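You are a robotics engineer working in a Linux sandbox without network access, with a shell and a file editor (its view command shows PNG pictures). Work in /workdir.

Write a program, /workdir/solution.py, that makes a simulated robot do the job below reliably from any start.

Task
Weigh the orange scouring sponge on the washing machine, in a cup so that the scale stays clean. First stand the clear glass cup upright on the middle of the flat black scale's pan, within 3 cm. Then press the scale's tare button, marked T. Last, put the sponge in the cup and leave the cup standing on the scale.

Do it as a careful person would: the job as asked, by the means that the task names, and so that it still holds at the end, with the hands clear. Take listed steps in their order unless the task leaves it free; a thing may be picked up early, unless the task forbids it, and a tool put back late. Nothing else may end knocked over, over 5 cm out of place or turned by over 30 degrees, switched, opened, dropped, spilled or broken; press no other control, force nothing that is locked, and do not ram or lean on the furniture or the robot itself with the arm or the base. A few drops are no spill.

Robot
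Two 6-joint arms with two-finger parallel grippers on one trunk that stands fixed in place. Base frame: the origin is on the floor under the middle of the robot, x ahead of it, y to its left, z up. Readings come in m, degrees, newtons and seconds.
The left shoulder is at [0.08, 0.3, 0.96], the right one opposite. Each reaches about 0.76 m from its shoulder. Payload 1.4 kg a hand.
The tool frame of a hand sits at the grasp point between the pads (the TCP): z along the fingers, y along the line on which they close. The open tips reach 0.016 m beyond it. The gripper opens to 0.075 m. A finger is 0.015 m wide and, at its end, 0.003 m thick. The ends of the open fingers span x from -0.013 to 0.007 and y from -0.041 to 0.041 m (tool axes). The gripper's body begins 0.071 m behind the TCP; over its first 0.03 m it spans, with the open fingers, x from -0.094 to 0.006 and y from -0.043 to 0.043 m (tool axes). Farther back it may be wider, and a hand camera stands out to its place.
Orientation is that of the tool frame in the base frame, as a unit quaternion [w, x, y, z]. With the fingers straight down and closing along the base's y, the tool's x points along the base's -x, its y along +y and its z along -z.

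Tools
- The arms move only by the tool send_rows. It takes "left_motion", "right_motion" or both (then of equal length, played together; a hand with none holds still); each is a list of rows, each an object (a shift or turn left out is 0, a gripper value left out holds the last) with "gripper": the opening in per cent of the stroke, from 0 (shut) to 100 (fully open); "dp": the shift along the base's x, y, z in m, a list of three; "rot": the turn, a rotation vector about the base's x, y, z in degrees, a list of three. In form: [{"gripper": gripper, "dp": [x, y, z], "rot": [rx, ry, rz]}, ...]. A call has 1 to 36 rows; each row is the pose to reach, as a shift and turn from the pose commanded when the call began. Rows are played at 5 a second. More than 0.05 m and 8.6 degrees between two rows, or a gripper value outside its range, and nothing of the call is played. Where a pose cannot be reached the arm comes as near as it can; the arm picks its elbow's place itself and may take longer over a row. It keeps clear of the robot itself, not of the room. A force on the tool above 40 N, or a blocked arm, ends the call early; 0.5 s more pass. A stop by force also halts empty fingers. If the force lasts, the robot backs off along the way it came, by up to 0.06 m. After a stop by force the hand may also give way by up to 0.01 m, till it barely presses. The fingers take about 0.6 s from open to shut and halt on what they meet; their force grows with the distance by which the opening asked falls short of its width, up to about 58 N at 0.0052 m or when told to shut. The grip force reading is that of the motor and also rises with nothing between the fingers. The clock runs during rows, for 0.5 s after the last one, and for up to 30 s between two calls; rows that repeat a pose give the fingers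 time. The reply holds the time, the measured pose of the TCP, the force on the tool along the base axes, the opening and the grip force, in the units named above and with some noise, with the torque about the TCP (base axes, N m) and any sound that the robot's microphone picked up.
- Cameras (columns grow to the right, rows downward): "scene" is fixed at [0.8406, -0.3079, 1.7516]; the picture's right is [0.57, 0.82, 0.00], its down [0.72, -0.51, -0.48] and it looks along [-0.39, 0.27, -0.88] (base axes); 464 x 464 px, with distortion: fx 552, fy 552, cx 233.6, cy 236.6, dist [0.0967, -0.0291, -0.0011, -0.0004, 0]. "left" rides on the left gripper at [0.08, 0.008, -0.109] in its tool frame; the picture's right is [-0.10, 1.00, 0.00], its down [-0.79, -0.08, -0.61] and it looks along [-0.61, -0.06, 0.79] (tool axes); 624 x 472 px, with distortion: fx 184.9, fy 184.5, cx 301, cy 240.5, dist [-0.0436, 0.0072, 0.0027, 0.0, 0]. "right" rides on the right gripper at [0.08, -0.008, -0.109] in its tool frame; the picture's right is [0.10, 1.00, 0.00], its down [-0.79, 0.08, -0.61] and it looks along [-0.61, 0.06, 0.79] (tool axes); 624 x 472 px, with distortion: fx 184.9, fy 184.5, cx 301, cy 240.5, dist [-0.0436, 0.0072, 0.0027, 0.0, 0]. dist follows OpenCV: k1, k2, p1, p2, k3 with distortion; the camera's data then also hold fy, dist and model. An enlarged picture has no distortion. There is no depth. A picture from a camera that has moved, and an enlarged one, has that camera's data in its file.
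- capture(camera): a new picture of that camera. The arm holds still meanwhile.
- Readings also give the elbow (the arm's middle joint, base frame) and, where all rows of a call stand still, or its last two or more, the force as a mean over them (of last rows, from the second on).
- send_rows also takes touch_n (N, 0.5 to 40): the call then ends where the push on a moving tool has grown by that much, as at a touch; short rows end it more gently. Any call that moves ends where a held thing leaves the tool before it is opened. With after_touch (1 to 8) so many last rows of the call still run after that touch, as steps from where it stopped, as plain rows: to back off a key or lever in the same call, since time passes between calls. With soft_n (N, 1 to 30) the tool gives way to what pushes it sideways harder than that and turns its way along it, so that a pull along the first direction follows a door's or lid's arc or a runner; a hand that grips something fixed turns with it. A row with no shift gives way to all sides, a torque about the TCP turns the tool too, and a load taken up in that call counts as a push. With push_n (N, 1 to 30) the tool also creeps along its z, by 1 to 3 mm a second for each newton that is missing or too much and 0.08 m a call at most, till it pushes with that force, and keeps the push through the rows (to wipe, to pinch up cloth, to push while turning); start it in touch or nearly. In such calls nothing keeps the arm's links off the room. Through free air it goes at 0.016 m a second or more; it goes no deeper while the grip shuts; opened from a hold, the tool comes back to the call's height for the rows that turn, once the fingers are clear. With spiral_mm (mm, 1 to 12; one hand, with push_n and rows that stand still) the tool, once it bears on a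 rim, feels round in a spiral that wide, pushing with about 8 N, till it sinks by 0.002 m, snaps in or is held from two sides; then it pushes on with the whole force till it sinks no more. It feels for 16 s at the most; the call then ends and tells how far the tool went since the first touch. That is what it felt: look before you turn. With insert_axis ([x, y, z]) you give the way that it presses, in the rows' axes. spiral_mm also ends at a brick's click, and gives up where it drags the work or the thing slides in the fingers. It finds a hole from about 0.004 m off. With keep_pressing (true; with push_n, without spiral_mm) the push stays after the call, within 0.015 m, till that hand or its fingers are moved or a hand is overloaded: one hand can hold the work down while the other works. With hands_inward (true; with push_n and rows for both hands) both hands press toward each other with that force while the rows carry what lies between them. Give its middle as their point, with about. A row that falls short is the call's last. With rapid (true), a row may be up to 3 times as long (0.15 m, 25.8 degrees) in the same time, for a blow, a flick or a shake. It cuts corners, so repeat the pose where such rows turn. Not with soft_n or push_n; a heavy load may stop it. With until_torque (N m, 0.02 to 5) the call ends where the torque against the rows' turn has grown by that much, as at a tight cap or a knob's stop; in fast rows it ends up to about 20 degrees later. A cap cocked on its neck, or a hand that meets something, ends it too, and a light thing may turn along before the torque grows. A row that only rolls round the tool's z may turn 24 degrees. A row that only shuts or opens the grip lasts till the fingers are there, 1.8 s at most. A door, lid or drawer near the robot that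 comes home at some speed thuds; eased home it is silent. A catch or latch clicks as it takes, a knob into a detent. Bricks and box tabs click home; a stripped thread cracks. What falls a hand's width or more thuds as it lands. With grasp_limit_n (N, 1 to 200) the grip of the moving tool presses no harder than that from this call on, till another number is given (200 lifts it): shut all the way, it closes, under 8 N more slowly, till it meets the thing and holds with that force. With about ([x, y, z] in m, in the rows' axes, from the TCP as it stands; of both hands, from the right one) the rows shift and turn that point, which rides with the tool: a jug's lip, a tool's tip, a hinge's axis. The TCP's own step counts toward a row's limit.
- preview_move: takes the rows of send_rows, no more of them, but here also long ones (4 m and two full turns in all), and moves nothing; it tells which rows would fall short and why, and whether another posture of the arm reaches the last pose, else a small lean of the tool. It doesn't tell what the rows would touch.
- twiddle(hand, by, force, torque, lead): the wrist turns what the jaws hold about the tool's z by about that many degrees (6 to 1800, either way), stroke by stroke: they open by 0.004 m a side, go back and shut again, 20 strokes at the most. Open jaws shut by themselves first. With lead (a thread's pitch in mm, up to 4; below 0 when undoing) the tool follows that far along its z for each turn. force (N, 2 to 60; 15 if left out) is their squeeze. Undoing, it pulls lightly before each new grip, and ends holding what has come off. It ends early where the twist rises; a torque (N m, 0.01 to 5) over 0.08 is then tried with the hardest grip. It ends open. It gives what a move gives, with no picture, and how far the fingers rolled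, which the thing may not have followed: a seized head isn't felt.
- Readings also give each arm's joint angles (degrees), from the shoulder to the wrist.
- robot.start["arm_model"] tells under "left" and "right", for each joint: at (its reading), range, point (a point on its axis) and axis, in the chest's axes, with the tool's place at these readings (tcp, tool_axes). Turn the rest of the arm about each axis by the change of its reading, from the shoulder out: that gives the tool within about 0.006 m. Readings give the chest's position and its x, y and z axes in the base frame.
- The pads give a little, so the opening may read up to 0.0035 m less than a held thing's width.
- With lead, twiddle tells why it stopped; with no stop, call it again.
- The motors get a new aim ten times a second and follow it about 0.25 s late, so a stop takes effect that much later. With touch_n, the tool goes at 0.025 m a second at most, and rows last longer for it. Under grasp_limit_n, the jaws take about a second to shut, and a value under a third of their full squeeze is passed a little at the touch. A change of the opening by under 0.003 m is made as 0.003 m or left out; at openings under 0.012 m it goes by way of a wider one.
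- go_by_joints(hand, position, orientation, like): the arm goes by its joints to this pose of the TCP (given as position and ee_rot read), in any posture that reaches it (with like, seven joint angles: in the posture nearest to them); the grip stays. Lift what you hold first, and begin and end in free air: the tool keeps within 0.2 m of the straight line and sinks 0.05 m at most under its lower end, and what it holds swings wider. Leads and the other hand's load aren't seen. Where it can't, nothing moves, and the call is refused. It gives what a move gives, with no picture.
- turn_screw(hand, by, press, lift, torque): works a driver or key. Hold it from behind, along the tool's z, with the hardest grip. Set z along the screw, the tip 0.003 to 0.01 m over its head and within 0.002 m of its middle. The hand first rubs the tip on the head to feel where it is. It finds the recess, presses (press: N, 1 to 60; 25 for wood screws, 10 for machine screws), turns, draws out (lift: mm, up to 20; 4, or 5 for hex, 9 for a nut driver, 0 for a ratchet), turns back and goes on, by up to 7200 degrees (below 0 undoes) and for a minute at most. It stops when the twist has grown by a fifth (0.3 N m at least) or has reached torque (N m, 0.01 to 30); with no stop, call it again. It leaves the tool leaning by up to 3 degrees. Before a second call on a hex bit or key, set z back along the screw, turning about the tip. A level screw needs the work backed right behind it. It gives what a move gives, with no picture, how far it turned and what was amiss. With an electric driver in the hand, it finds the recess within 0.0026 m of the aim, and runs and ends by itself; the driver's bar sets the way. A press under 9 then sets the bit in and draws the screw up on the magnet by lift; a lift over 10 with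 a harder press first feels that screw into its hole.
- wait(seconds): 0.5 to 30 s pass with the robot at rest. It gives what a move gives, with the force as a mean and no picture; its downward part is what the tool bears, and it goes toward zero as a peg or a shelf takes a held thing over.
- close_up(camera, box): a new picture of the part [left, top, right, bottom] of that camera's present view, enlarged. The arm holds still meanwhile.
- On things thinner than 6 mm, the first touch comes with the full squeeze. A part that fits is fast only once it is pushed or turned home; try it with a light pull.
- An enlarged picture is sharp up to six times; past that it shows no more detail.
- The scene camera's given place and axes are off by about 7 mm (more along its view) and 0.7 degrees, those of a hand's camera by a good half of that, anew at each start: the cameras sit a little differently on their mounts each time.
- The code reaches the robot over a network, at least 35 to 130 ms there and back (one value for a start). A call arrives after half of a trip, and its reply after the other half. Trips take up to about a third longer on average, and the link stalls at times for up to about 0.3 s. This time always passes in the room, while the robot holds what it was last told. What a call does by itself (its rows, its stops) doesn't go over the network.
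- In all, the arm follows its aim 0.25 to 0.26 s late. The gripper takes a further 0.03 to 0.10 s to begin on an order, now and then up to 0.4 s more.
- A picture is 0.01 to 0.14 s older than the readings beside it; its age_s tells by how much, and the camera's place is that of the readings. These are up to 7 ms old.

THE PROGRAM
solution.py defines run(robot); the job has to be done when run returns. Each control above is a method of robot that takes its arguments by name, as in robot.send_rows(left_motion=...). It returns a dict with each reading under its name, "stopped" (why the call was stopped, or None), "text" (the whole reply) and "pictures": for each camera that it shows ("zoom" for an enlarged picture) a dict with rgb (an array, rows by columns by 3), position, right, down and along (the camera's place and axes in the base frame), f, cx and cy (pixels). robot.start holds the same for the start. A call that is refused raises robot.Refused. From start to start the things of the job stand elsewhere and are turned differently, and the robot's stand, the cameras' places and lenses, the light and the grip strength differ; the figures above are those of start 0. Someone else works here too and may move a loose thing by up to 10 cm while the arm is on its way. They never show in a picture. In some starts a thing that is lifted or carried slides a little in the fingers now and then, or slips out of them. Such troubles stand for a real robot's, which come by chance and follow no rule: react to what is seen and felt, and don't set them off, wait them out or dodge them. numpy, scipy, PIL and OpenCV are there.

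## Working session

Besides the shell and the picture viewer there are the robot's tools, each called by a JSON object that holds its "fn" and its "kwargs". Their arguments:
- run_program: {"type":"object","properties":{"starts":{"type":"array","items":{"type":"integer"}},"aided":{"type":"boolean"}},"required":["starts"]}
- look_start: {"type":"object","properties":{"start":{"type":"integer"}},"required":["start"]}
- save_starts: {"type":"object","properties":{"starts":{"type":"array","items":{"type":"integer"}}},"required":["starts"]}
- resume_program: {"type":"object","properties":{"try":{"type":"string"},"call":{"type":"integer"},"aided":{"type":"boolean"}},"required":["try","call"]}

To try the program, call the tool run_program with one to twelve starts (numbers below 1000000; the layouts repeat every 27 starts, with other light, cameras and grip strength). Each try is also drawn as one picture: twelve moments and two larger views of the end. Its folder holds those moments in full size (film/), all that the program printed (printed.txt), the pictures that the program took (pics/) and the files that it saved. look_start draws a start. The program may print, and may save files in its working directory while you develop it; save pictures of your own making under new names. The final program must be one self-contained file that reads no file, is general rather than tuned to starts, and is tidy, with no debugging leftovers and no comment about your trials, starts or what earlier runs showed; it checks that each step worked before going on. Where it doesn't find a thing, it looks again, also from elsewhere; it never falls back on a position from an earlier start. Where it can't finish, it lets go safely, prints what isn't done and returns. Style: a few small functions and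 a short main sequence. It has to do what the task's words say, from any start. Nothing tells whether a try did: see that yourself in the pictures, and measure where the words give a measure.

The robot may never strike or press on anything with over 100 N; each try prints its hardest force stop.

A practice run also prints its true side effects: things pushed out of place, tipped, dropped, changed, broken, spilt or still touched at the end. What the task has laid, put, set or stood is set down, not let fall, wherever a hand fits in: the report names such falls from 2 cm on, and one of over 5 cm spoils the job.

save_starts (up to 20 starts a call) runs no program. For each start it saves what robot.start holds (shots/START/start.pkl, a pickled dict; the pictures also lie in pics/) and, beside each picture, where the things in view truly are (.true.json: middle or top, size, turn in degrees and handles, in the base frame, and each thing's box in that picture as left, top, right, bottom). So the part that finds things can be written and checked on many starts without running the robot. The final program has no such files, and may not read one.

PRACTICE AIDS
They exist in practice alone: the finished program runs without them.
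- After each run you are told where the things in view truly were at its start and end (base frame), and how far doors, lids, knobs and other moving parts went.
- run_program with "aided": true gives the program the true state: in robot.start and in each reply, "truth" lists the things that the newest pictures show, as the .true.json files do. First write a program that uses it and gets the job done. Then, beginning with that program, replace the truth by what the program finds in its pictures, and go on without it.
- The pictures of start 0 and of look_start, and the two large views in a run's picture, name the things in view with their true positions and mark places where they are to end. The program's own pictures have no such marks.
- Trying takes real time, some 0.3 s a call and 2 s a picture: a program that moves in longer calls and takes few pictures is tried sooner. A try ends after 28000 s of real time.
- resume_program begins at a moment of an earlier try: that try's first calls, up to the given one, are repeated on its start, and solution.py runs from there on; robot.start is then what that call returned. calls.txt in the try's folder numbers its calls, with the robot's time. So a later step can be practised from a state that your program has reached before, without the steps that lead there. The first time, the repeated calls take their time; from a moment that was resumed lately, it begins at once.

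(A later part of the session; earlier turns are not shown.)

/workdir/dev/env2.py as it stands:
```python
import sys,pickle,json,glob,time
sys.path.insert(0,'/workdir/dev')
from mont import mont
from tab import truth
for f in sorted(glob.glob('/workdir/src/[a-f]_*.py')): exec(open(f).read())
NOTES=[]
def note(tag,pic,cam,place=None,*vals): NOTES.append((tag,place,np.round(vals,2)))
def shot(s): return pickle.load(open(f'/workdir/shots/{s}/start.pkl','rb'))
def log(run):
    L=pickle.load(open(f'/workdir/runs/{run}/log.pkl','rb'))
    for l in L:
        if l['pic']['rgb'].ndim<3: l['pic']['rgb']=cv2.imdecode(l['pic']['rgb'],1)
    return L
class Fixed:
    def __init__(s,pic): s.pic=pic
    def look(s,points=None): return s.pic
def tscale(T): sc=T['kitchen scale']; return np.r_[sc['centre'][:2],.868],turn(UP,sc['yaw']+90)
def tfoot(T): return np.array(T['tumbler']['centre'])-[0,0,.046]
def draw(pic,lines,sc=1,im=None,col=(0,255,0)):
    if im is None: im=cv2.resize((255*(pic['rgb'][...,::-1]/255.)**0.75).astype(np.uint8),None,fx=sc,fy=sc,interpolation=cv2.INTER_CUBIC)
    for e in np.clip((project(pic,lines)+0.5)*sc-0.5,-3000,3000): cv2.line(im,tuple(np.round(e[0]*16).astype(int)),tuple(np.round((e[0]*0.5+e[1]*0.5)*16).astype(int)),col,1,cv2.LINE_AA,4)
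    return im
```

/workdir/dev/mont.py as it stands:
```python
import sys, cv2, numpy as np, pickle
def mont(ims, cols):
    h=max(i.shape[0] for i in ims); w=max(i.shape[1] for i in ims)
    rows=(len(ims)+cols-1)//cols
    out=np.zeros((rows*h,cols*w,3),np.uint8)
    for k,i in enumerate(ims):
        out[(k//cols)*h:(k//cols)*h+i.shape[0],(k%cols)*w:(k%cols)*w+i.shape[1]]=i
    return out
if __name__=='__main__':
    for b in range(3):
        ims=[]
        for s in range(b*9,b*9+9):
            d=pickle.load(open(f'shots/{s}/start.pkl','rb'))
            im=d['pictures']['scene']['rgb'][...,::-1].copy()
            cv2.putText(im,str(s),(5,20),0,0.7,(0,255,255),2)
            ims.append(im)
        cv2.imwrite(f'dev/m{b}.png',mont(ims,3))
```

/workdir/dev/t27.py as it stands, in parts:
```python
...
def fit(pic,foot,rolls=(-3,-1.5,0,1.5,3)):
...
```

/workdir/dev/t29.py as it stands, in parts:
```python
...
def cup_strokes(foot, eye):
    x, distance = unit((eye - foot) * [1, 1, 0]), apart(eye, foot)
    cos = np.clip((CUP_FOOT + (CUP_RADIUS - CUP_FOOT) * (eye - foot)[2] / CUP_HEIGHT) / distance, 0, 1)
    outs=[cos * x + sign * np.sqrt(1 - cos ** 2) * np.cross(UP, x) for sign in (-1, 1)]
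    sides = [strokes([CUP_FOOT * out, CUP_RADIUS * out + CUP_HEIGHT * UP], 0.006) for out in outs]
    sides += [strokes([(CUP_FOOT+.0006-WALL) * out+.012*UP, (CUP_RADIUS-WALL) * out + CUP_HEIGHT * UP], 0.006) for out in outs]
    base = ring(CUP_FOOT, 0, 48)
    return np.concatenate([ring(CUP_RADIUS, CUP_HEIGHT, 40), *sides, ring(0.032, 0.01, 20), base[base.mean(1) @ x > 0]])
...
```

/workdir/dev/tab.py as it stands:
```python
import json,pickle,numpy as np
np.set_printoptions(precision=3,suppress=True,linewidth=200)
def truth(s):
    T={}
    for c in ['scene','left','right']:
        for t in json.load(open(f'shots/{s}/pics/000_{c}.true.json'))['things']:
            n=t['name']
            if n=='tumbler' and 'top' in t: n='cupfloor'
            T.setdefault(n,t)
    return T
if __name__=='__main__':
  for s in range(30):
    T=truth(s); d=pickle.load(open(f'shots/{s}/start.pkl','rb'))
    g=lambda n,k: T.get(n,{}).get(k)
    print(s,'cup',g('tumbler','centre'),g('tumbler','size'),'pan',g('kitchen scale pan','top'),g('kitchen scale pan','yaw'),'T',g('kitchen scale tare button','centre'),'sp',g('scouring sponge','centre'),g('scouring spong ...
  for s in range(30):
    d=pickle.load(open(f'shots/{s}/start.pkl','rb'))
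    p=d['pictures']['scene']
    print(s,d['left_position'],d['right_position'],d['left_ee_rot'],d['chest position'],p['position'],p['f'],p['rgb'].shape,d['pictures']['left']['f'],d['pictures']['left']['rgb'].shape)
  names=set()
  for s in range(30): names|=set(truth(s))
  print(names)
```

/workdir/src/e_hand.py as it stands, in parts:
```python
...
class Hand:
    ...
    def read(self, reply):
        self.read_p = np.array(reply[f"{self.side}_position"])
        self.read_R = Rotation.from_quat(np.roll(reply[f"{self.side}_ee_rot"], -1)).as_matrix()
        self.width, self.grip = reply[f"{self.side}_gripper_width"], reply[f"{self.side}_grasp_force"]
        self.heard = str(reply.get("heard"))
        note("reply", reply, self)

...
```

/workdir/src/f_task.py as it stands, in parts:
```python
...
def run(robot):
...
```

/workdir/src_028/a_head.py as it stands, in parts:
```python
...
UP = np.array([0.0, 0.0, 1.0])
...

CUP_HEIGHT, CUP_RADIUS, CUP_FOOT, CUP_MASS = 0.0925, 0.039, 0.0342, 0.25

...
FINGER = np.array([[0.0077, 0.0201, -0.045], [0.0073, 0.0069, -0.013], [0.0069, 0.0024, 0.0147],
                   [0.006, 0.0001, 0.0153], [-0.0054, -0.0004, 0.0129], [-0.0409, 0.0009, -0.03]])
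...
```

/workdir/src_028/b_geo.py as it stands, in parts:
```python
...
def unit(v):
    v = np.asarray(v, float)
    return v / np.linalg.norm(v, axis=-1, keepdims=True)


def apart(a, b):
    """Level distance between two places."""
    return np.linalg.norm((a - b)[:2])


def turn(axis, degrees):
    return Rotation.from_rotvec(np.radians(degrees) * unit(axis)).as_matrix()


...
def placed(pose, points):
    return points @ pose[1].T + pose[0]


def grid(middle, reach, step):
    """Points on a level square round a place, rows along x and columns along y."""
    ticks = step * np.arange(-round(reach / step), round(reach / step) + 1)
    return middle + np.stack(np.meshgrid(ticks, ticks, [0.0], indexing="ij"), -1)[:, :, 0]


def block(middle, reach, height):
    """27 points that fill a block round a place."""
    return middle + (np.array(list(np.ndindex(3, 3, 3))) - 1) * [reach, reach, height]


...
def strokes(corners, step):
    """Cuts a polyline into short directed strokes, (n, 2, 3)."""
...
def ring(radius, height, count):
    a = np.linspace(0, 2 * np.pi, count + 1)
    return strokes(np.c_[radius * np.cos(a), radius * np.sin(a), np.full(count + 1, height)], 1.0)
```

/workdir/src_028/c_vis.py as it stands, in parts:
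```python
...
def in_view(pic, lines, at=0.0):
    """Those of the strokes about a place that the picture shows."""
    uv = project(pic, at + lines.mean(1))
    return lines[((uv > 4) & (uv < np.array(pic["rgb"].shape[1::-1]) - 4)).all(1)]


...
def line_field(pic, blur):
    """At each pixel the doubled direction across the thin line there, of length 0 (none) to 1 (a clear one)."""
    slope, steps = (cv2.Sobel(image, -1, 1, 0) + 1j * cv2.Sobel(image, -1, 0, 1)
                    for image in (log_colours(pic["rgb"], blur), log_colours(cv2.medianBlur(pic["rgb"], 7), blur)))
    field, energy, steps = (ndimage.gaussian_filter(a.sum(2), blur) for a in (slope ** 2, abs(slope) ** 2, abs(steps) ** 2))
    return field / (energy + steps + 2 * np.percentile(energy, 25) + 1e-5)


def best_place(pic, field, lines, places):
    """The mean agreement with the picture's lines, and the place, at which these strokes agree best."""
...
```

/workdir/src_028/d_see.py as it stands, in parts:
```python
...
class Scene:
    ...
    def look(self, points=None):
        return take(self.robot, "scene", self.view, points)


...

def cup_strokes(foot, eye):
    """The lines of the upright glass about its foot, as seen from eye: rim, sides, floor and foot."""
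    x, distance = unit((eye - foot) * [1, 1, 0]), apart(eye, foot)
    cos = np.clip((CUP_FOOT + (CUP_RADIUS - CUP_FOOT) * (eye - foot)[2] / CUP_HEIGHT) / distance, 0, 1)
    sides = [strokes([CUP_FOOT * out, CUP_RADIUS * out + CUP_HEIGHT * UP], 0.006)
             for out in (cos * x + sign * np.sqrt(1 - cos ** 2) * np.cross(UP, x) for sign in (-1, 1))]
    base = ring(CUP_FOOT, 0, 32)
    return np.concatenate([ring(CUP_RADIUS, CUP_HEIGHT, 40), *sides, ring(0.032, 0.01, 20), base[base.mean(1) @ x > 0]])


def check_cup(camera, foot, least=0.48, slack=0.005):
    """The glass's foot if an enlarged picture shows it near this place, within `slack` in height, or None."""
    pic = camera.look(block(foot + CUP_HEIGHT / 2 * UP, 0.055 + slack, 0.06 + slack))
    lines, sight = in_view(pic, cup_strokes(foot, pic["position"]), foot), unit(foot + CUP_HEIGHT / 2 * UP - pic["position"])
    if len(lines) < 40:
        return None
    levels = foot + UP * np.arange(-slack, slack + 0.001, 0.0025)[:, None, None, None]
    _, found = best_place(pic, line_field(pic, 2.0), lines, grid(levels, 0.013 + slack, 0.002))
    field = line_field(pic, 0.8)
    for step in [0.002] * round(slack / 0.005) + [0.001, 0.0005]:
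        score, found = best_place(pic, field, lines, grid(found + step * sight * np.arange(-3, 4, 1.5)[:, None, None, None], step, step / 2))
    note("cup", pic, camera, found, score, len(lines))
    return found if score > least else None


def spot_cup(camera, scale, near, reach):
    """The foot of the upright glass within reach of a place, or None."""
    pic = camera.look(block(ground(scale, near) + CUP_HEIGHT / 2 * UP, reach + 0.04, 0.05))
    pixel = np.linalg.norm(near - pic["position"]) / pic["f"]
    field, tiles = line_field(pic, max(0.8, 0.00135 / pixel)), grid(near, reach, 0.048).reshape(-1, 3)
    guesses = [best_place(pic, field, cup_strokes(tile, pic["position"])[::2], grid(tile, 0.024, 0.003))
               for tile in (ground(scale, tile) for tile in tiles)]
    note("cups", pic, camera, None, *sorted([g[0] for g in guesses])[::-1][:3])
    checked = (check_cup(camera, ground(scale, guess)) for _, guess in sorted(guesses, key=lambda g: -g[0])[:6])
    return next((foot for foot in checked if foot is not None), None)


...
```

{"fn": "run_program", "kwargs": {"starts": [26,17], "aided": true}}

```text
start 26: the program ran to its end; ended at 78 s after 76 calls; force stops 0; side effects: none; picture: runs/030_start26/film.png
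truly, at the start (base frame, m): tumbler middle [0.78, -0.04, 0.896], turned 105.0 degrees; kitchen scale pan top [0.6, -0.147, 0.868], turned -135.0 degrees; kitchen scale tare button middle [0.487, -0.112, 0.869], slid to -0.0 (shut 0.0, open 0.002); scouring sponge middle [0.5, -0.255, 0.884]; tumbler top [0.78, -0.04, 0.862], turned 105.0 degrees; hand soap bottle middle [0.461, -0.359, 0.922], turned -135.0 degrees; soap basket middle [0.5, -0.257, 0.88], turned -123.0 degrees; hand soap pump middle [0.448, -0.372, 1.025], slid to -0.0 (shut 0.0, open 0.013); washing powder box middle [0.527, -0.416, 0.956], turned -135.0 degrees; kitchen scale middle [0.587, -0.134, 0.859], turned -135.0 degrees; washing machine programme dial middle [0.463, -0.031, 0.768], turned to 0.0 degrees (shut 0.0, open 300.0); rag box middle [0.693, -0.46, 0.951], turned -135.0 degrees; detergent drawer middle [0.644, 0.068, 0.767], slid to -0.0 (shut 0.0, open 0.13)
truly, at the end (base frame, m): tumbler middle [0.791, -0.047, 0.896], turned 103.0 degrees; kitchen scale pan top [0.6, -0.147, 0.868], turned -135.0 degrees; kitchen scale tare button middle [0.487, -0.112, 0.869], slid to -0.0 (shut 0.0, open 0.002); scouring sponge middle [0.5, -0.255, 0.884]; tumbler top [0.791, -0.047, 0.862], turned 103.0 degrees; hand soap pump middle [0.448, -0.372, 1.025], slid to -0.0 (shut 0.0, open 0.013); hand soap bottle middle [0.461, -0.359, 0.922], turned -135.0 degrees; washing machine start button middle [0.288, -0.211, 0.776], slid to -0.0 (shut 0.0, open 0.004); soap basket middle [0.5, -0.257, 0.88], turned -123.0 degrees; washing powder box middle [0.527, -0.416, 0.956], turned -135.0 degrees; kitchen scale middle [0.587, -0.134, 0.859], turned -135.0 degrees; washing machine programme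 dial middle [0.463, -0.031, 0.768], turned to 0.0 degrees (shut 0.0, open 300.0)
truly, parts that move: kitchen scale tare button slides from 0 (shut) to 2 (open) mm: -0 at the start, -0 to -0 on the way, -0 at the end; hand soap pump slides from 0 (shut) to 13 (open) mm: -0 at the start, -0 to -0 on the way, -0 at the end; washing machine programme dial turns from 0 (shut) to 300 (open) degrees: 0 at the start, 0 to 0 on the way, 0 at the end; detergent drawer slides from 0 (shut) to 130 (open) mm: -0 at the start, -0 to -0 on the way, -0 at the end; washing machine start button slides from 0 (shut) to 4 (open) mm: -0 at the start, -0 to -0 on the way, -0 at the end
Not done: experiment

start 17: the program ran to its end; ended at 63 s after 66 calls; force stops 0; side effects: none; picture: runs/030_start17/film.png
truly, at the start (base frame, m): tumbler middle [0.759, 0.02, 0.896], turned -12.0 degrees; kitchen scale pan top [0.6, -0.147, 0.868], turned -135.0 degrees; kitchen scale tare button middle [0.487, -0.112, 0.869], slid to -0.0 (shut 0.0, open 0.002); scouring sponge middle [0.5, -0.255, 0.884]; tumbler top [0.759, 0.02, 0.862], turned -12.0 degrees; hand soap bottle middle [0.461, -0.359, 0.922], turned -135.0 degrees; soap basket middle [0.5, -0.257, 0.88], turned -123.0 degrees; hand soap pump middle [0.448, -0.372, 1.025], slid to -0.0 (shut 0.0, open 0.013); washing powder box middle [0.527, -0.416, 0.956], turned -135.0 degrees; kitchen scale middle [0.587, -0.134, 0.859], turned -135.0 degrees; washing machine programme dial middle [0.463, -0.031, 0.768], turned to 0.0 degrees (shut 0.0, open 300.0); rag box middle [0.693, -0.46, 0.951], turned -135.0 degrees; detergent drawer middle [0.644, 0.068, 0.767], slid to -0.0 (shut 0.0, open 0.13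)
truly, at the end (base frame, m): tumbler middle [0.731, 0.008, 0.896], turned -12.0 degrees; kitchen scale pan top [0.6, -0.147, 0.868], turned -135.0 degrees; kitchen scale tare button middle [0.487, -0.112, 0.869], slid to -0.0 (shut 0.0, open 0.002); scouring sponge middle [0.5, -0.255, 0.884]; tumbler top [0.731, 0.008, 0.862], turned -12.0 degrees; hand soap pump middle [0.448, -0.372, 1.025], slid to -0.0 (shut 0.0, open 0.013); hand soap bottle middle [0.461, -0.359, 0.922], turned -135.0 degrees; washing machine start button middle [0.288, -0.211, 0.776], slid to -0.0 (shut 0.0, open 0.004); soap basket middle [0.5, -0.257, 0.88], turned -123.0 degrees; washing powder box middle [0.527, -0.416, 0.956], turned -135.0 degrees; kitchen scale middle [0.587, -0.134, 0.859], turned -135.0 degrees; washing machine programme dial middle [0.463, -0.031, 0.768], turned to 0.0 degrees (shut 0.0, open 300.0)
truly, parts that move: kitchen scale tare button slides from 0 (shut) to 2 (open) mm: -0 at the start, -0 to -0 on the way, -0 at the end; hand soap pump slides from 0 (shut) to 13 (open) mm: -0 at the start, -0 to -0 on the way, -0 at the end; washing machine programme dial turns from 0 (shut) to 300 (open) degrees: 0 at the start, 0 to 0 on the way, 0 at the end; detergent drawer slides from 0 (shut) to 130 (open) mm: -0 at the start, -0 to -0 on the way, -0 at the end; washing machine start button slides from 0 (shut) to 4 (open) mm: -0 at the start, -0 to -0 on the way, -0 at the end
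Not done: experiment
```

```bash
cd /workdir; for s in 26 17; do sed -n '/^cup H/,$p' runs/030_start$s/notes.txt | grep -v "^side\|^step" | cut -c1-110; echo; done; python3 - <<'E'
exec(open('/workdir/dev/env2.py').read())
L=log('030_start26'); ims=[]
for tag in('step','side'):
    P=[l['pic']['rgb'][...,::-1] for l in L if l['tag']==tag]
    ims.append(np.hstack([cv2.resize((255*(P[i]/255.)**.75).astype(np.uint8),(400,303 if tag=='step' else 400),interpolation=cv2.INTER_AREA) for i in (1,3,5)]))
cv2.imwrite('dev/m.png',np.vstack(ims))
E
```

```text
cup H 0.64 106.0 at 770,-38,855 err -10,2,5 tilt 0
cup H 0.46 106.0 at 783,-40,847 err 3,0,-3 tilt 0
cup H 0.61 106.0 at 774,-43,853 err -6,-3,3 tilt 0
steer 69 -4,5,2
cup H 0.41 106.0 at 768,-40,857 err -12,0,7 tilt 0
cup H 0.38 106.0 at 763,-42,860 err -17,-2,10 tilt 0
steer 69 7,5,-5
at 0.04 tcp-cup -54,0,66 moved 0,0,0 w 75 g 0.1 q [19. 56. 46.  6.  1.  2.]
at 0.028 tcp-cup -42,0,67 moved 0,0,0 w 75 g 0.1 q [19. 60. 38. 10.  2.  2.]
at 0.02 tcp-cup -35,1,63 moved 0,0,0 w 75 g 0.0 q [19. 63. 33. 13.  2.  2.]
   closed w 0.072 g 0.0
at 0.014 tcp-cup -28,0,66 moved 0,0,0 w 75 g 0.1 q [19. 66. 27. 15.  2.  2.]
   closed w 0.072 g 0.1
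at 0.008 tcp-cup -22,3,69 moved 3,-3,0 w 75 g 0.1 q [20. 69. 20. 19.  2.  2.]
   closed w 0.072 g 0.1
at 0.002 tcp-cup -16,2,67 moved 7,-9,0 w 75 g 0.1 q [19. 73. 12. 23.  2.  2.]
   closed w 0.0709 g 0.0
pulled tcp-cup -58,-2,59 moved 8,-10,0 w 71 g 0.0 q [19. 56. 47.  6.  2.  2.]
left tcp-cup -94,-2,94 moved 8,-10,0 w 75 g 0.0 q [19. 44. 59.  6.  2.  2.]

cup H 0.67 106.0 at 767,23,853 err 8,3,3 tilt 0
cup H 0.62 96.0 at 767,23,854 err 8,3,4 tilt 0
cup H 0.65 96.0 at 767,23,854 err 8,3,4 tilt 0
steer 74 0,-1,0
cup H 0.57 106.0 at 765,22,855 err 6,2,5 tilt 0
cup H 0.58 106.0 at 765,21,855 err 6,1,5 tilt 0
steer 74 2,1,-2
at 0.04 tcp-cup -53,-1,81 moved 0,0,0 w 75 g 0.0 q [25. 60. 42.  4. -0. -3.]
at 0.028 tcp-cup -41,0,82 moved 0,0,0 w 75 g 0.1 q [25. 64. 33.  8. -0. -3.]
at 0.02 tcp-cup -34,0,82 moved 0,0,0 w 75 g 0.2 q [25. 67. 27. 11. -0. -3.]
   closed w 0.072 g 0.1
at 0.014 tcp-cup -27,0,81 moved 1,0,0 w 75 g 0.2 q [25. 70. 21. 14. -0. -3.]
   closed w 0.0739 g 5.7
at 0.008 tcp-cup -21,0,82 moved 6,1,0 w 75 g 0.1 q [25. 74. 13. 17. -0. -3.]
   closed w 0.0746 g 6.2
at 0.002 tcp-cup -19,0,83 moved 9,0,0 w 75 g 0.1 q [25. 78.  6. 21. -0. -3.]
   closed w 0.0738 g 5.8
pulled tcp-cup -59,0,81 moved -30,1,0 w 73 g 5.1 q [25. 58. 46.  2. -0. -3.]
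left tcp-cup -96,0,116 moved -30,1,0 w 75 g 0.0 q [25. 46. 58.  2. -0. -3.]
```

View /workdir/dev/m.png

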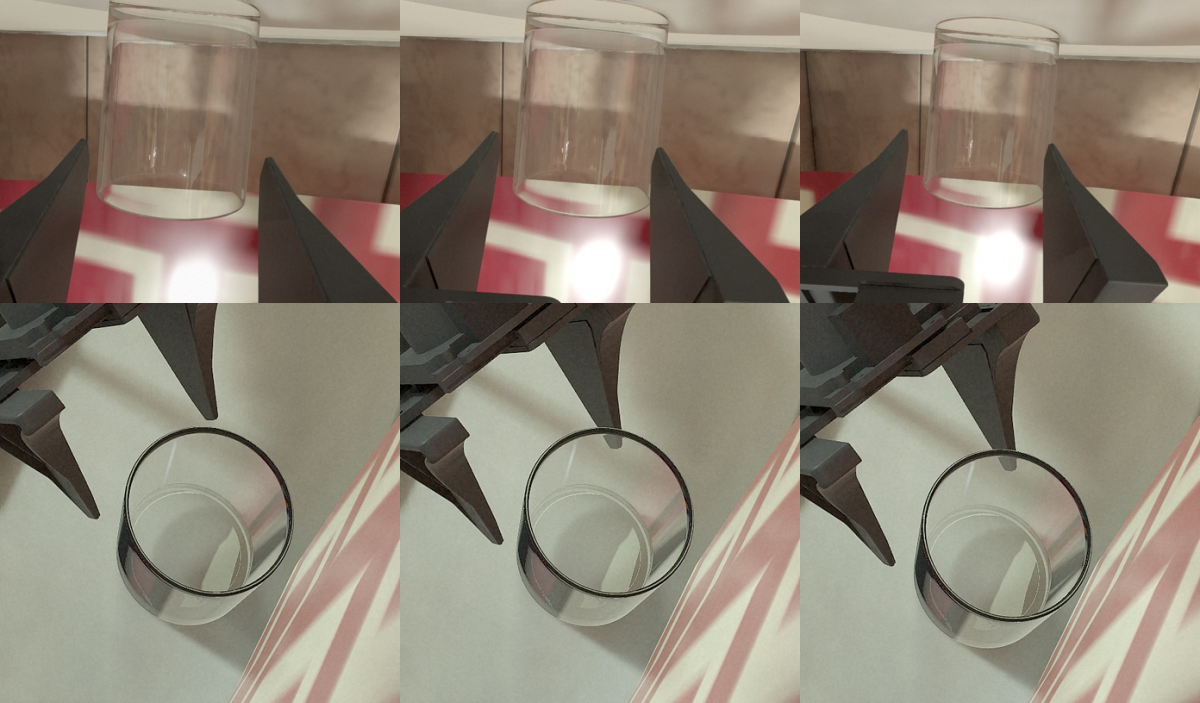

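```bash
cd /workdir && cat > dev/t30.py <<'E'
import sys; sys.argv=['','0.0027']
exec(open('/workdir/dev/t29.py').read().split("for run,idx")[0])
ims=[]
for run in('030_start26','030_start17'):
    L=log(run); cup=[l for l in L if l['tag']=='cup' and 'R' in l][0]['place']; t0=tfoot(L[4]['truth'])
    for k,l in enumerate([l for l in L if l['tag']=='step'][:6]):
        A=turn(UP,np.degrees(np.arctan2(l['R'][1,2],l['R'][0,2]))); moved=tfoot(l['truth'])-t0
        res,sight=fit(l['pic'],cup+moved,(-3,-1.5,0,1.5,3)); b=max(res,key=lambda r:r[0])
        print(run[9:],k,round(b[0],2),'roll',b[2],'seen-expected',np.round(A.T@(b[1]-cup-moved)*1000),'tcp-seen',np.round(A.T@(l['p']-b[1])*1000),' '.join(f"{int(r[0]*100)}" for r in res[3:-2]))
        if k in(1,3,5):
            one=strokes(FINGER,.003)+[0,l['width']/2,0]; im=draw(l['pic'],b[1]+cup_strokes(b[1],l['pic']['position']))
            ims.append(cv2.resize(draw(l['pic'],placed((l['p'],l['R']),np.concatenate([one,one*[1,-1,1]])),im=im,col=(0,255,255)),(420,318),interpolation=cv2.INTER_AREA))
cv2.imwrite('/workdir/dev/m.png',mont(ims,3))
E
python3 dev/t30.py
```

```text
26 0 0.46 roll 0 seen-expected [ 8.  2. -3.] tcp-seen [-63.  -1.  69.] 29 31 27 26 30 27 40 38 45 42 42 38 33 31
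26 1 0.45 roll 0 seen-expected [ 8.  1. -4.] tcp-seen [-50.  -1.  71.] 20 23 30 24 26 29 40 38 45 39 39 36 34 33
26 2 0.44 roll 0 seen-expected [ 5.  5. -5.] tcp-seen [-39.  -3.  68.] 28 29 30 27 26 32 33 44 41 38 40 39 36 33
26 3 0.45 roll 0 seen-expected [12.  8. -2.] tcp-seen [-40.  -7.  68.] 17 26 30 27 26 28 29 37 39 45 38 39 36 34
26 4 0.45 roll -1.5 seen-expected [12. 13. -1.] tcp-seen [-37.  -6.  70.] 21 21 26 24 28 29 31 32 44 44 43 34 40 36
26 5 0.46 roll 0 seen-expected [17. 19.  0.] tcp-seen [-41.  -8.  66.] 17 20 23 20 22 32 32 33 38 42 45 36 42 39
17 0 0.51 roll 0 seen-expected [ 0. -1.  1.] tcp-seen [-53.  -0.  80.] 19 23 24 32 33 48 51 44 40 42 44 41 38 30
17 1 0.52 roll 0 seen-expected [ 0. -1.  0.] tcp-seen [-41.   1.  82.] 21 22 24 28 34 49 52 45 37 41 43 41 34 29
17 2 0.54 roll 0 seen-expected [-0. -0.  0.] tcp-seen [-34.  -0.  82.] 18 22 22 29 35 47 53 44 39 41 43 39 29 27
17 3 0.53 roll 0 seen-expected [ 0.  0. -1.] tcp-seen [-28.  -0.  82.] 19 15 20 32 39 48 53 37 36 40 42 34 30 28
17 4 0.54 roll 0 seen-expected [ 0. -1.  0.] tcp-seen [-26.  -0.  82.] 19 18 23 32 38 47 53 45 36 41 41 37 29 27
17 5 0.53 roll 0 seen-expected [ 0. -1. -6.] tcp-seen [-29.   1.  89.] 20 15 22 29 35 45 52 43 38 37 38 33 30 27
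```

View /workdir/dev/m.png

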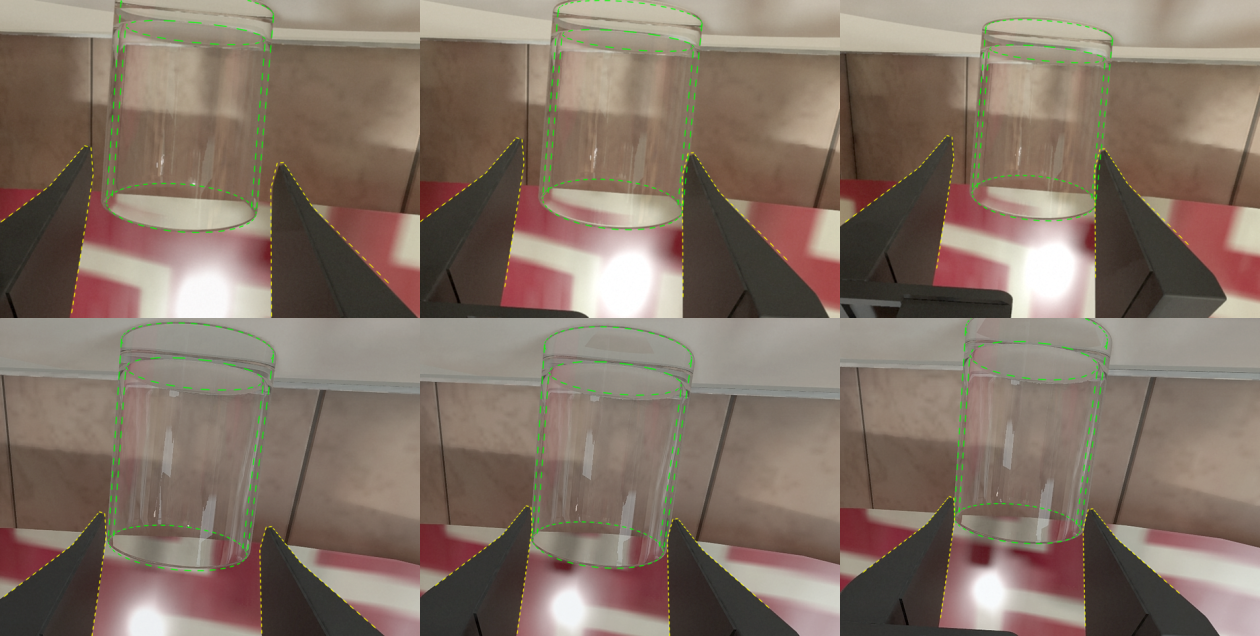

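```bash
cd /workdir && cp src/d_see.py dev/d_see_old.py && python3 - <<'E'
s=open('src/d_see.py').read()
a=s.index('def cup_strokes'); b=s.index('def spot_cup')
new='''def cup_strokes(foot, eye):
    """The lines of the upright glass about its foot, as seen from eye: rim, both faces of the wall, floor and foot."""
    x, distance = unit((eye - foot) * [1, 1, 0]), apart(eye, foot)
    cos = np.clip((CUP_FOOT + (CUP_RADIUS - CUP_FOOT) * (eye - foot)[2] / CUP_HEIGHT) / distance, 0, 1)
    sides = [strokes([(CUP_FOOT - inward) * out, (CUP_RADIUS - inward) * out + CUP_HEIGHT * UP], 0.006)
             for out in (cos * x + sign * np.sqrt(1 - cos ** 2) * np.cross(UP, x) for sign in (-1, 1)) for inward in (0, CUP_WALL)]
    base = ring(CUP_FOOT, 0, 48)
    return np.concatenate([ring(CUP_RADIUS, CUP_HEIGHT, 48), *sides, ring(0.032, 0.01, 20), base[base.mean(1) @ x > 0]])


def check_cup(camera, foot, least=0.45, slack=0.012):
    """The glass's foot if an enlarged picture shows it within about `slack` of this place, or None."""
    pic = camera.look(block(foot + CUP_HEIGHT / 2 * UP, 0.04 + slack, 0.046 + slack))
    sight = unit(foot + CUP_HEIGHT / 2 * UP - pic["position"])
    side = unit(np.cross(UP, sight))
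    across, fits = np.array([side, np.cross(sight, side), sight]), [(0.0, foot)]
    fields = [(line_field(pic, 2.0), slack, 0.002), (line_field(pic, 0.8), 0.002, 0.0005)]
    for place in foot + sight * np.arange(-slack, slack + 0.001, 0.003)[:, None]:
        lines = in_view(pic, cup_strokes(place, pic["position"]), place)
        if len(lines) > 50:
            for field, reach, step in fields:
                score, place = best_place(pic, field, lines, place + grid(0, reach, step) @ across)
            fits.append((score, place))
    score, place = max(fits, key=lambda fit: fit[0])
    note("cup", pic, camera, place, score, len(lines))
    return place if score > least else None


'''
open('src/d_see.py','w').write(s[:a]+new+s[b:])
s=open('src/a_head.py').read().replace("CUP_HEIGHT, CUP_RADIUS, CUP_FOOT, CUP_MASS = 0.0925, 0.039, 0.0342, 0.25","CUP_HEIGHT, CUP_RADIUS, CUP_FOOT, CUP_WALL, CUP_MASS = 0.0925, 0.039, 0.0342, 0.0026, 0.25")
open('src/a_head.py','w').write(s)
E
cat > dev/t31.py <<'E'
exec(open('/workdir/dev/env2.py').read())
rng=np.random.default_rng(0); G={}
for run in sorted(glob.glob('/workdir/runs/02[89]_*')):
    run=run.split('/')[-1]; L=log(run); hov=None
    C=[(i,l) for i,l in enumerate(L) if l['tag']=='cup']
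    if run[-2:] in('t0','26'): C=C[:12]
    for i,l in C:
        t=tfoot(l['truth']); sp=l['truth'].get('scouring sponge'); inside=sp is not None and apart(np.array(sp['centre']),t)<.03 and sp['centre'][2]<.99
        pos=apart(t,l['place'])<.036 and not (l['vals'][0]<.3)
        kind='S' if 'R' not in l else 'carry' if l['width']<.012 and t[2]>.872 else 'hover' if l['p'][2]>1.02 and l['R'][2,2]<-.68 else 'near'
        t0=time.time(); check_cup(Fixed(l['pic']),l['place']+rng.uniform(-.004,.004,3)); _,pl,v=NOTES[-1]
        G.setdefault((kind,'pos' if pos else 'neg',inside),[]).append((l['vals'][0],v[0],*(pl-l['place'])*1000,time.time()-t0))
for k,v in sorted(G.items()):
    v=np.array(v); print(k,len(v),'old',np.percentile(v[:,0],[0,10,50,100]).round(2),'new',np.percentile(v[:,1],[0,10,50,100]).round(2),'d',v[:,2:5].mean(0).round(1),v[:,2:5].std(0).round(1),v[:,5].mean().round(2))
E
python3 dev/t31.py
```

```text
('S', 'neg', np.False_) 18 old [0.14 0.2  0.28 0.68] new [0.13 0.21 0.3  0.64] d [-1.4 -2.7  2.5] [3.  5.7 6.4] 0.2
('S', 'pos', np.False_) 12 old [0.47 0.62 0.69 0.73] new [0.47 0.61 0.68 0.7 ] d [ 0.1 -2.6  4.4] [1.5 2.9 4.4] 0.2
('carry', 'pos', np.False_) 10 old [0.35 0.4  0.49 0.64] new [0.33 0.38 0.5  0.64] d [-0.1 -0.3 -0.1] [0.7 0.7 0.5] 0.23
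('hover', 'neg', np.False_) 7 old [0.1  0.11 0.16 0.23] new [0.1  0.12 0.16 0.3 ] d [ 3.1  3.5 -4.4] [4.6 7.4 5.8] 0.23
('hover', 'pos', np.False_) 51 old [0.34 0.62 0.64 0.73] new [0.57 0.59 0.62 0.72] d [-0.6 -0.6  0.6] [2.3 1.7 1.5] 0.23
('hover', 'pos', True) 22 old [0.48 0.5  0.56 0.64] new [0.49 0.51 0.56 0.63] d [-0.3 -0.6 -0.2] [1.6 1.  2. ] 0.23
('near', 'neg', np.False_) 8 old [0.12 0.15 0.24 0.32] new [0.1  0.13 0.26 0.4 ] d [-3.8 -0.3 -1.9] [6.6 3.1 5.7] 0.23
('near', 'pos', np.False_) 52 old [0.35 0.39 0.51 0.73] new [0.38 0.39 0.5  0.7 ] d [-1.8 -0.5 -0.2] [3.9 1.8 1.7] 0.22
('near', 'pos', True) 6 old [0.48 0.48 0.5  0.57] new [0.48 0.49 0.52 0.58] d [-2.3  0.8  1.3] [2.2 1.6 1.8] 0.22
```

```bash
cd /workdir && cat mk.sh && wc -l src/*.py && cat src/a_head.py src/b_geo.py
```

```text
#!/bin/bash
cd /workdir
if [ "$1" = final ]; then cat src/[a-f]_*.py | grep -v '^ *note(' > solution.py
else cat src/[a-f]_*.py src/note.py "${@:2}" > solution.py; fi
python3 -c "import ast;ast.parse(open('solution.py').read())" && wc -l solution.py
   34 src/a_head.py
   68 src/b_geo.py
  128 src/c_vis.py
  122 src/d_see.py
  177 src/e_hand.py
  383 src/f_task.py
   43 src/note.py
  955 total
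"""Weighs the sponge in the glass: stands the glass on the scale, presses tare, puts the sponge in."""
import cv2
import numpy as np
from scipy import ndimage
from scipy.spatial.transform import Rotation

# Lengths are in metres, angles in degrees. A pose is a pair of a place and a matrix of axes.
UP = np.array([0.0, 0.0, 1.0])
TOP = 0.85

# The scale, about the middle of its plate, with x away from its display.
SCALE_SIZE, SCALE_HEIGHT = np.array([0.22, 0.17]), 0.018
DISPLAY = np.array([-0.086, 0.0]), np.array([0.024, 0.061])
PAN, TARE = np.array([0.018, 0.0, 0.0]), np.array([-0.086, -0.055, 0.003])

CUP_HEIGHT, CUP_RADIUS, CUP_FOOT, CUP_WALL, CUP_MASS = 0.0925, 0.039, 0.0342, 0.0026, 0.25

# The sponge on its long edge, about the middle of its top, with x toward its green pad.
SPONGE_LENGTH, SPONGE_HEIGHT, SPONGE_TOP = 0.072, 0.063, TOP + 0.066
FOAM = np.array([-0.0042, 0.0]), np.array([0.029, SPONGE_LENGTH])
PAD = np.array([0.0145, 0.0]), np.array([0.0084, SPONGE_LENGTH])

# The hand, in tool axes; the lag of each joint behind its aim; the give of the three lifting joints per kg m.
OPEN = 0.075
TIP, CAMERA = np.array([0.007, 0.0, 0.015]), np.array([0.088, 0.0, -0.12])
FINGER = np.array([[0.0077, 0.0201, -0.045], [0.0073, 0.0069, -0.013], [0.0069, 0.0024, 0.0147],
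                   [0.006, 0.0001, 0.0153], [-0.0054, -0.0004, 0.0129], [-0.0409, 0.0009, -0.03]])
JOINT_LAG, JOINT_GIVE = np.array([0.27, 1.0, 0.8, 0.65, 0.45, 0.35]), np.array([7.0, 7.0, 56.0])


class Unfinished(Exception):
    """A step that could not be done."""


# ---- Geometry

def unit(v):
    v = np.asarray(v, float)
    return v / np.linalg.norm(v, axis=-1, keepdims=True)


def apart(a, b):
    """Level distance between two places."""
    return np.linalg.norm((a - b)[:2])


def turn(axis, degrees):
    return Rotation.from_rotvec(np.radians(degrees) * unit(axis)).as_matrix()


def turn_between(a, b):
    """The rotation vector that takes the axes a to the axes b."""
    return Rotation.from_matrix(b @ a.T).as_rotvec(degrees=True)


def ahead(heading, forward, left=0.0, up=0.0):
    return turn(UP, heading) @ [forward, left, up]


def placed(pose, points):
    return points @ pose[1].T + pose[0]


def grid(middle, reach, step):
    """Points on a level square round a place, rows along x and columns along y."""
    ticks = step * np.arange(-round(reach / step), round(reach / step) + 1)
    return middle + np.stack(np.meshgrid(ticks, ticks, [0.0], indexing="ij"), -1)[:, :, 0]


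def block(middle, reach, height):
    """27 points that fill a block round a place."""
    return middle + (np.array(list(np.ndindex(3, 3, 3))) - 1) * [reach, reach, height]


def outside(xy, middle, size):
    """How far points lie outside a rectangle; below 0 within it."""
    return (abs(xy - middle) - size / 2).max(-1)


def strokes(corners, step):
    """Cuts a polyline into short directed strokes, (n, 2, 3)."""
    corners, out = np.asarray(corners, float), []
    for a, b in zip(corners, corners[1:]):
        line = np.linspace(a, b, max(1, round(np.linalg.norm(b - a) / step)) + 1)
        out.append(np.stack([line[:-1], line[1:]], 1))
    return np.concatenate(out)


def rectangle(middle, size, step, radius=0.0):
    """Strokes counter-clockwise round a level rectangle with rounded corners."""
    corners = []
    for k, sign in enumerate([(1, 1), (-1, 1), (-1, -1), (1, -1)]):
        for a in np.radians(90 * k + np.linspace(0, 90, 5 if radius else 1)):
            corners.append([*(middle + sign * (size / 2 - radius) + radius * np.array([np.cos(a), np.sin(a)])), 0])
    return strokes(corners + corners[:1], step)


def ring(radius, height, count):
    a = np.linspace(0, 2 * np.pi, count + 1)
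    return strokes(np.c_[radius * np.cos(a), radius * np.sin(a), np.full(count + 1, height)], 1.0)
```

```bash
cd /workdir && cat src/e_hand.py
```

```text
# ---- The arm

class Chain:
    """Closed-form kinematics of one arm, built from its arm model."""

    def __init__(self, model, chest):
        point, axis = np.array(model["point"]) + chest, np.array(model["axis"])
        tcp, axes = np.array(model["tcp"]) + chest, np.array(model["tool_axes"]).T
        along = np.linalg.lstsq(np.c_[axis[5], -axis[6]], point[6] - point[5], rcond=None)[0][0]
        wrist = point[5] + along * axis[5]
        self.base = np.r_[point[0][:2], point[1][2]]
        self.ahead, *self.links = np.linalg.norm(np.diff([self.base, *point[[1, 3, 4]], wrist], axis=0), axis=1)
        self.wrist = axes.T @ (wrist - tcp)
        joints = [0, 1, 3, 4, 5, 6]
        self.low, self.high = np.array(model["range"])[joints].T + self.angles(tcp, axes) - np.array(model["at"])[joints]
        self.low[2] = 0.0

    def angles(self, p, R):
        """Joint angles for a pose, or for the nearest one that leaves the elbow a little bent."""
        upper, fore, link = self.links
        w = p + R @ self.wrist - self.base
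        heading = np.arctan2(w[1], w[0])
        slope, swing, roll = Rotation.from_matrix(turn(UP, -np.degrees(heading)) @ R).as_euler("YXZ")
        slope %= 2 * np.pi
        out, up = np.hypot(*w[:2]) - self.ahead - link * np.sin(slope), w[2] - link * np.cos(slope)
        elbow = np.arccos(np.clip((out ** 2 + up ** 2 - upper ** 2 - fore ** 2) / (2 * upper * fore), -1, 0.995))
        lift = np.arctan2(out, up) - np.arctan2(fore * np.sin(elbow), upper + fore * np.cos(elbow))
        return np.degrees([heading, lift, elbow, slope - lift - elbow, -swing, roll])

    def pose(self, q):
        slopes = np.radians(np.cumsum(q[1:4]))
        R = turn(UP, q[0]) @ Rotation.from_euler("YXZ", [sum(q[1:4]), -q[4], q[5]], degrees=True).as_matrix()
        w = ahead(q[0], self.ahead + self.links @ np.sin(slopes), 0, self.links @ np.cos(slopes))
        return self.base + w - R @ self.wrist, R

    def sag(self, q):
        """How far the joints give under a kilogram in the hand."""
        joints = self.ahead + np.cumsum([0, *(self.links[:2] * np.sin(np.radians(np.cumsum(q[1:3]))))])
        return np.r_[0, JOINT_GIVE * (apart(self.pose(q)[0], self.base) - joints), 0, 0]


class Hand:
    """One arm. Its pose p, R is the reading, corrected by what its camera has seen."""

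    def __init__(self, robot, side):
        self.robot, self.side = robot, side
        self.chain = Chain(robot.start["arm_model"][side], np.array(robot.start["chest position"]))
        self.shift, self.offsets, self.mount = np.zeros(3), np.zeros(6), np.zeros(3)
        self.read(robot.start)
        self.aim, self.load, self.taken_at = (self.read_p, self.read_R), 0.0, None
        self.lens = reframe(robot.start["pictures"][side], self.read_R.T, -self.read_R.T @ self.read_p)

    @property
    def p(self):
        return self.chain.pose(self.chain.angles(self.read_p, self.read_R) + self.offsets)[0] + self.shift

    @property
    def R(self):
        return self.chain.pose(self.chain.angles(self.read_p, self.read_R) + self.offsets)[1]

    def correct(self, p, R):
        """Takes this to be the true pose: a tilt is put down to the wrist, a large turn to the first joint."""
        yaw = turn_between(self.R, R)[2]
        self.offsets[0] += yaw * (abs(yaw) > 6)
        change = self.angles(self.p + (self.R - R) @ self.chain.wrist, R) - self.angles(self.p, self.R)
        self.offsets[3:] += change[1:4].sum(), change[4], change[5]
        self.shift += p - self.p

    def read(self, reply):
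        self.read_p = np.array(reply[f"{self.side}_position"])
        self.read_R = Rotation.from_quat(np.roll(reply[f"{self.side}_ee_rot"], -1)).as_matrix()
        self.width, self.grip = reply[f"{self.side}_gripper_width"], reply[f"{self.side}_grasp_force"]
        self.heard = str(reply.get("heard"))
        note("reply", reply, self)

    def angles(self, p, R):
        return self.chain.angles(p - self.shift, R) - self.offsets

    def reaches(self, poses, room=5):
        """Whether every joint keeps that many degrees from its limits at these poses."""
        q = np.array([self.angles(*pose) for pose in poses])
        return min(np.min(q - self.chain.low), np.min(self.chain.high - q), 0.4 * q[:, 2].min()) > room

    def bearing(self, p):
        return np.degrees(np.arctan2(*(p - self.shift - self.chain.base)[1::-1]))

    def send(self, rows, aim, **options):
        """Plays rows that end at this aim. True if they only stopped since something soft gave way between the fingers."""
        reply = self.robot.send_rows(**{f"{self.side}_motion": rows}, **options)
        self.read(reply)
        self.stopped = reply["stopped"]
        self.aim = (self.read_p, self.read_R) if self.stopped else aim
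        return "left the tool" in str(self.stopped) and self.width > 0.002

    def jaws(self, width, rows=3, **options):
        for _ in range(3):
            if not self.send([dict(gripper=100 * width / OPEN)] * rows, self.aim, **options):
                break

    def aims_to(self, p, R, step):
        """Poses to command for a straight move. Each joint is led by its friction's lag, and let go at the end."""
        way, rot = p - self.p, turn_between(self.R, R)
        n = int(np.clip(np.ceil(max(np.linalg.norm(way) / step, np.linalg.norm(rot) / 4)), 1, 28))
        path = np.array([self.angles(p - t * way, Rotation.from_rotvec(-t * rot, True).as_matrix() @ R)
                         for t in np.linspace(1, 0, n + 1)])
        lead = JOINT_LAG * np.tanh(np.diff(path, axis=0) * min(n, 4) / 0.25)
        last, aims = self.chain.angles(*self.aim), []
        for q in [path[0] + 0.8 * lead[0], *(path[1:] + lead), path[-1] + lead[-1], path[-1]]:
            q = np.clip(q - self.load * self.chain.sag(q), self.chain.low + 2, self.chain.high - 2)
            (p0, R0), (p1, R1) = self.chain.pose(last), self.chain.pose(q)
            pieces = 1 + int(max(np.linalg.norm(p1 - p0) / 0.032, np.linalg.norm(turn_between(R0, R1)) / 6))
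            aims += [self.chain.pose(between) for between in np.linspace(last, q, pieces + 1)[1:]]
            last = q
        return aims

    def move(self, p, R, step=0.025):
        for _ in range(3):
            (p0, R0), aims = self.aim, self.aims_to(p, R, step)
            rows = [dict(dp=(aim[0] - p0).tolist(), rot=turn_between(R0, aim[1]).tolist()) for aim in aims[:36]]
            if not self.send(rows, aims[len(rows) - 1]) and (self.stopped or len(rows) == len(aims)):
                break

    def settle(self, p, R, step=0.025, within=0.002):
        """Moves through free air until the hand is there, learning from its sag what load it bears."""
        p = self.chain.pose(self.chain.angles(p - self.shift, R))[0] + self.shift
        for _ in range(4):
            self.move(p, R, step)
            if self.stopped or np.linalg.norm(p - self.p) < within:
                break
            self.load = np.clip(self.load + 6 * (p - self.p)[2], -0.05, 0.5)

    def view(self):
        return reframe(self.lens, self.R, self.p + self.R @ self.mount)

    def look(self, points=None):
        """A new picture with the camera's corrected place."""
        pic = take(self.robot, self.side, self.view(), points)
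        now, on_tool = (np.c_[view["right"], view["down"], view["along"]] for view in (pic, self.lens))
        self.read_R = Rotation.from_matrix(now @ np.linalg.inv(on_tool)).as_matrix()
        self.read_p = pic["position"] - self.read_R @ self.lens["position"]
        return {**pic, **{k: self.view()[k] for k in ("position", "right", "down", "along")}}

    def finger_strokes(self):
        one = strokes(FINGER, 0.003) + [0, self.width / 2, 0]
        return placed((self.p, self.R), np.concatenate([one, one[:, ::-1] * [1, -1, 1]]))

    def measure_mount(self):
        """Finds how the camera sits on the hand from where it sees the fingers. True if it did."""
        pic = self.look(self.finger_strokes())
        lines = self.finger_strokes()
        x, share = fit_edges(pic, colour_edge(pic), 0.06, lambda x: lines + x, [0.004] * 3, [0.01, 0.006, 0.003, 0.002, 0.002])
        note("mount", pic, self, None, share, *(1000 * self.R.T @ x))
        if share > 0.7:
            self.mount = self.mount - self.R.T @ x
        return share > 0.7

    def locate(self, scale, far=0.105):
        """Corrects the hand's pose by the scale's outline, looking that far for it. True if it was found."""
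        pic, p = self.look(), self.p
        lines, edge = in_view(pic, scale_strokes(scale, pic["position"])) - p, step_edge(log_colours(pic["rgb"]).mean(2))
        if len(lines) < 50:
            return False

        def model(x):
            return placed((p + x[:3], Rotation.from_rotvec(x[3:]).as_matrix()), lines)
        for reach in sorted({0.0, far}):
            spread = [0.01 + reach / 4] * 3 + [0.01 if self.offsets.any() and not reach else 0.03] * 3
            fits = [fit_edges(pic, edge, 0.12, model, spread, [0.025, 0.02, 0.012, 0.008, 0.004, 0.002, 0.001], np.r_[start, 0, 0, 0])
                    for start in grid(np.zeros(3), reach, 0.035).reshape(-1, 3)]
            x, share = max(fits, key=lambda fit: fit[1])
            if share > 0.65:
                break
        note("locate", pic, self, None, share, len(lines), *(1000 * x[:3]), *np.degrees(x[3:]))
        if share > 0.5:
            back = Rotation.from_rotvec(-x[3:]).as_matrix()
            self.correct(p - back @ x[:3], back @ self.R)
        return share > 0.5
```

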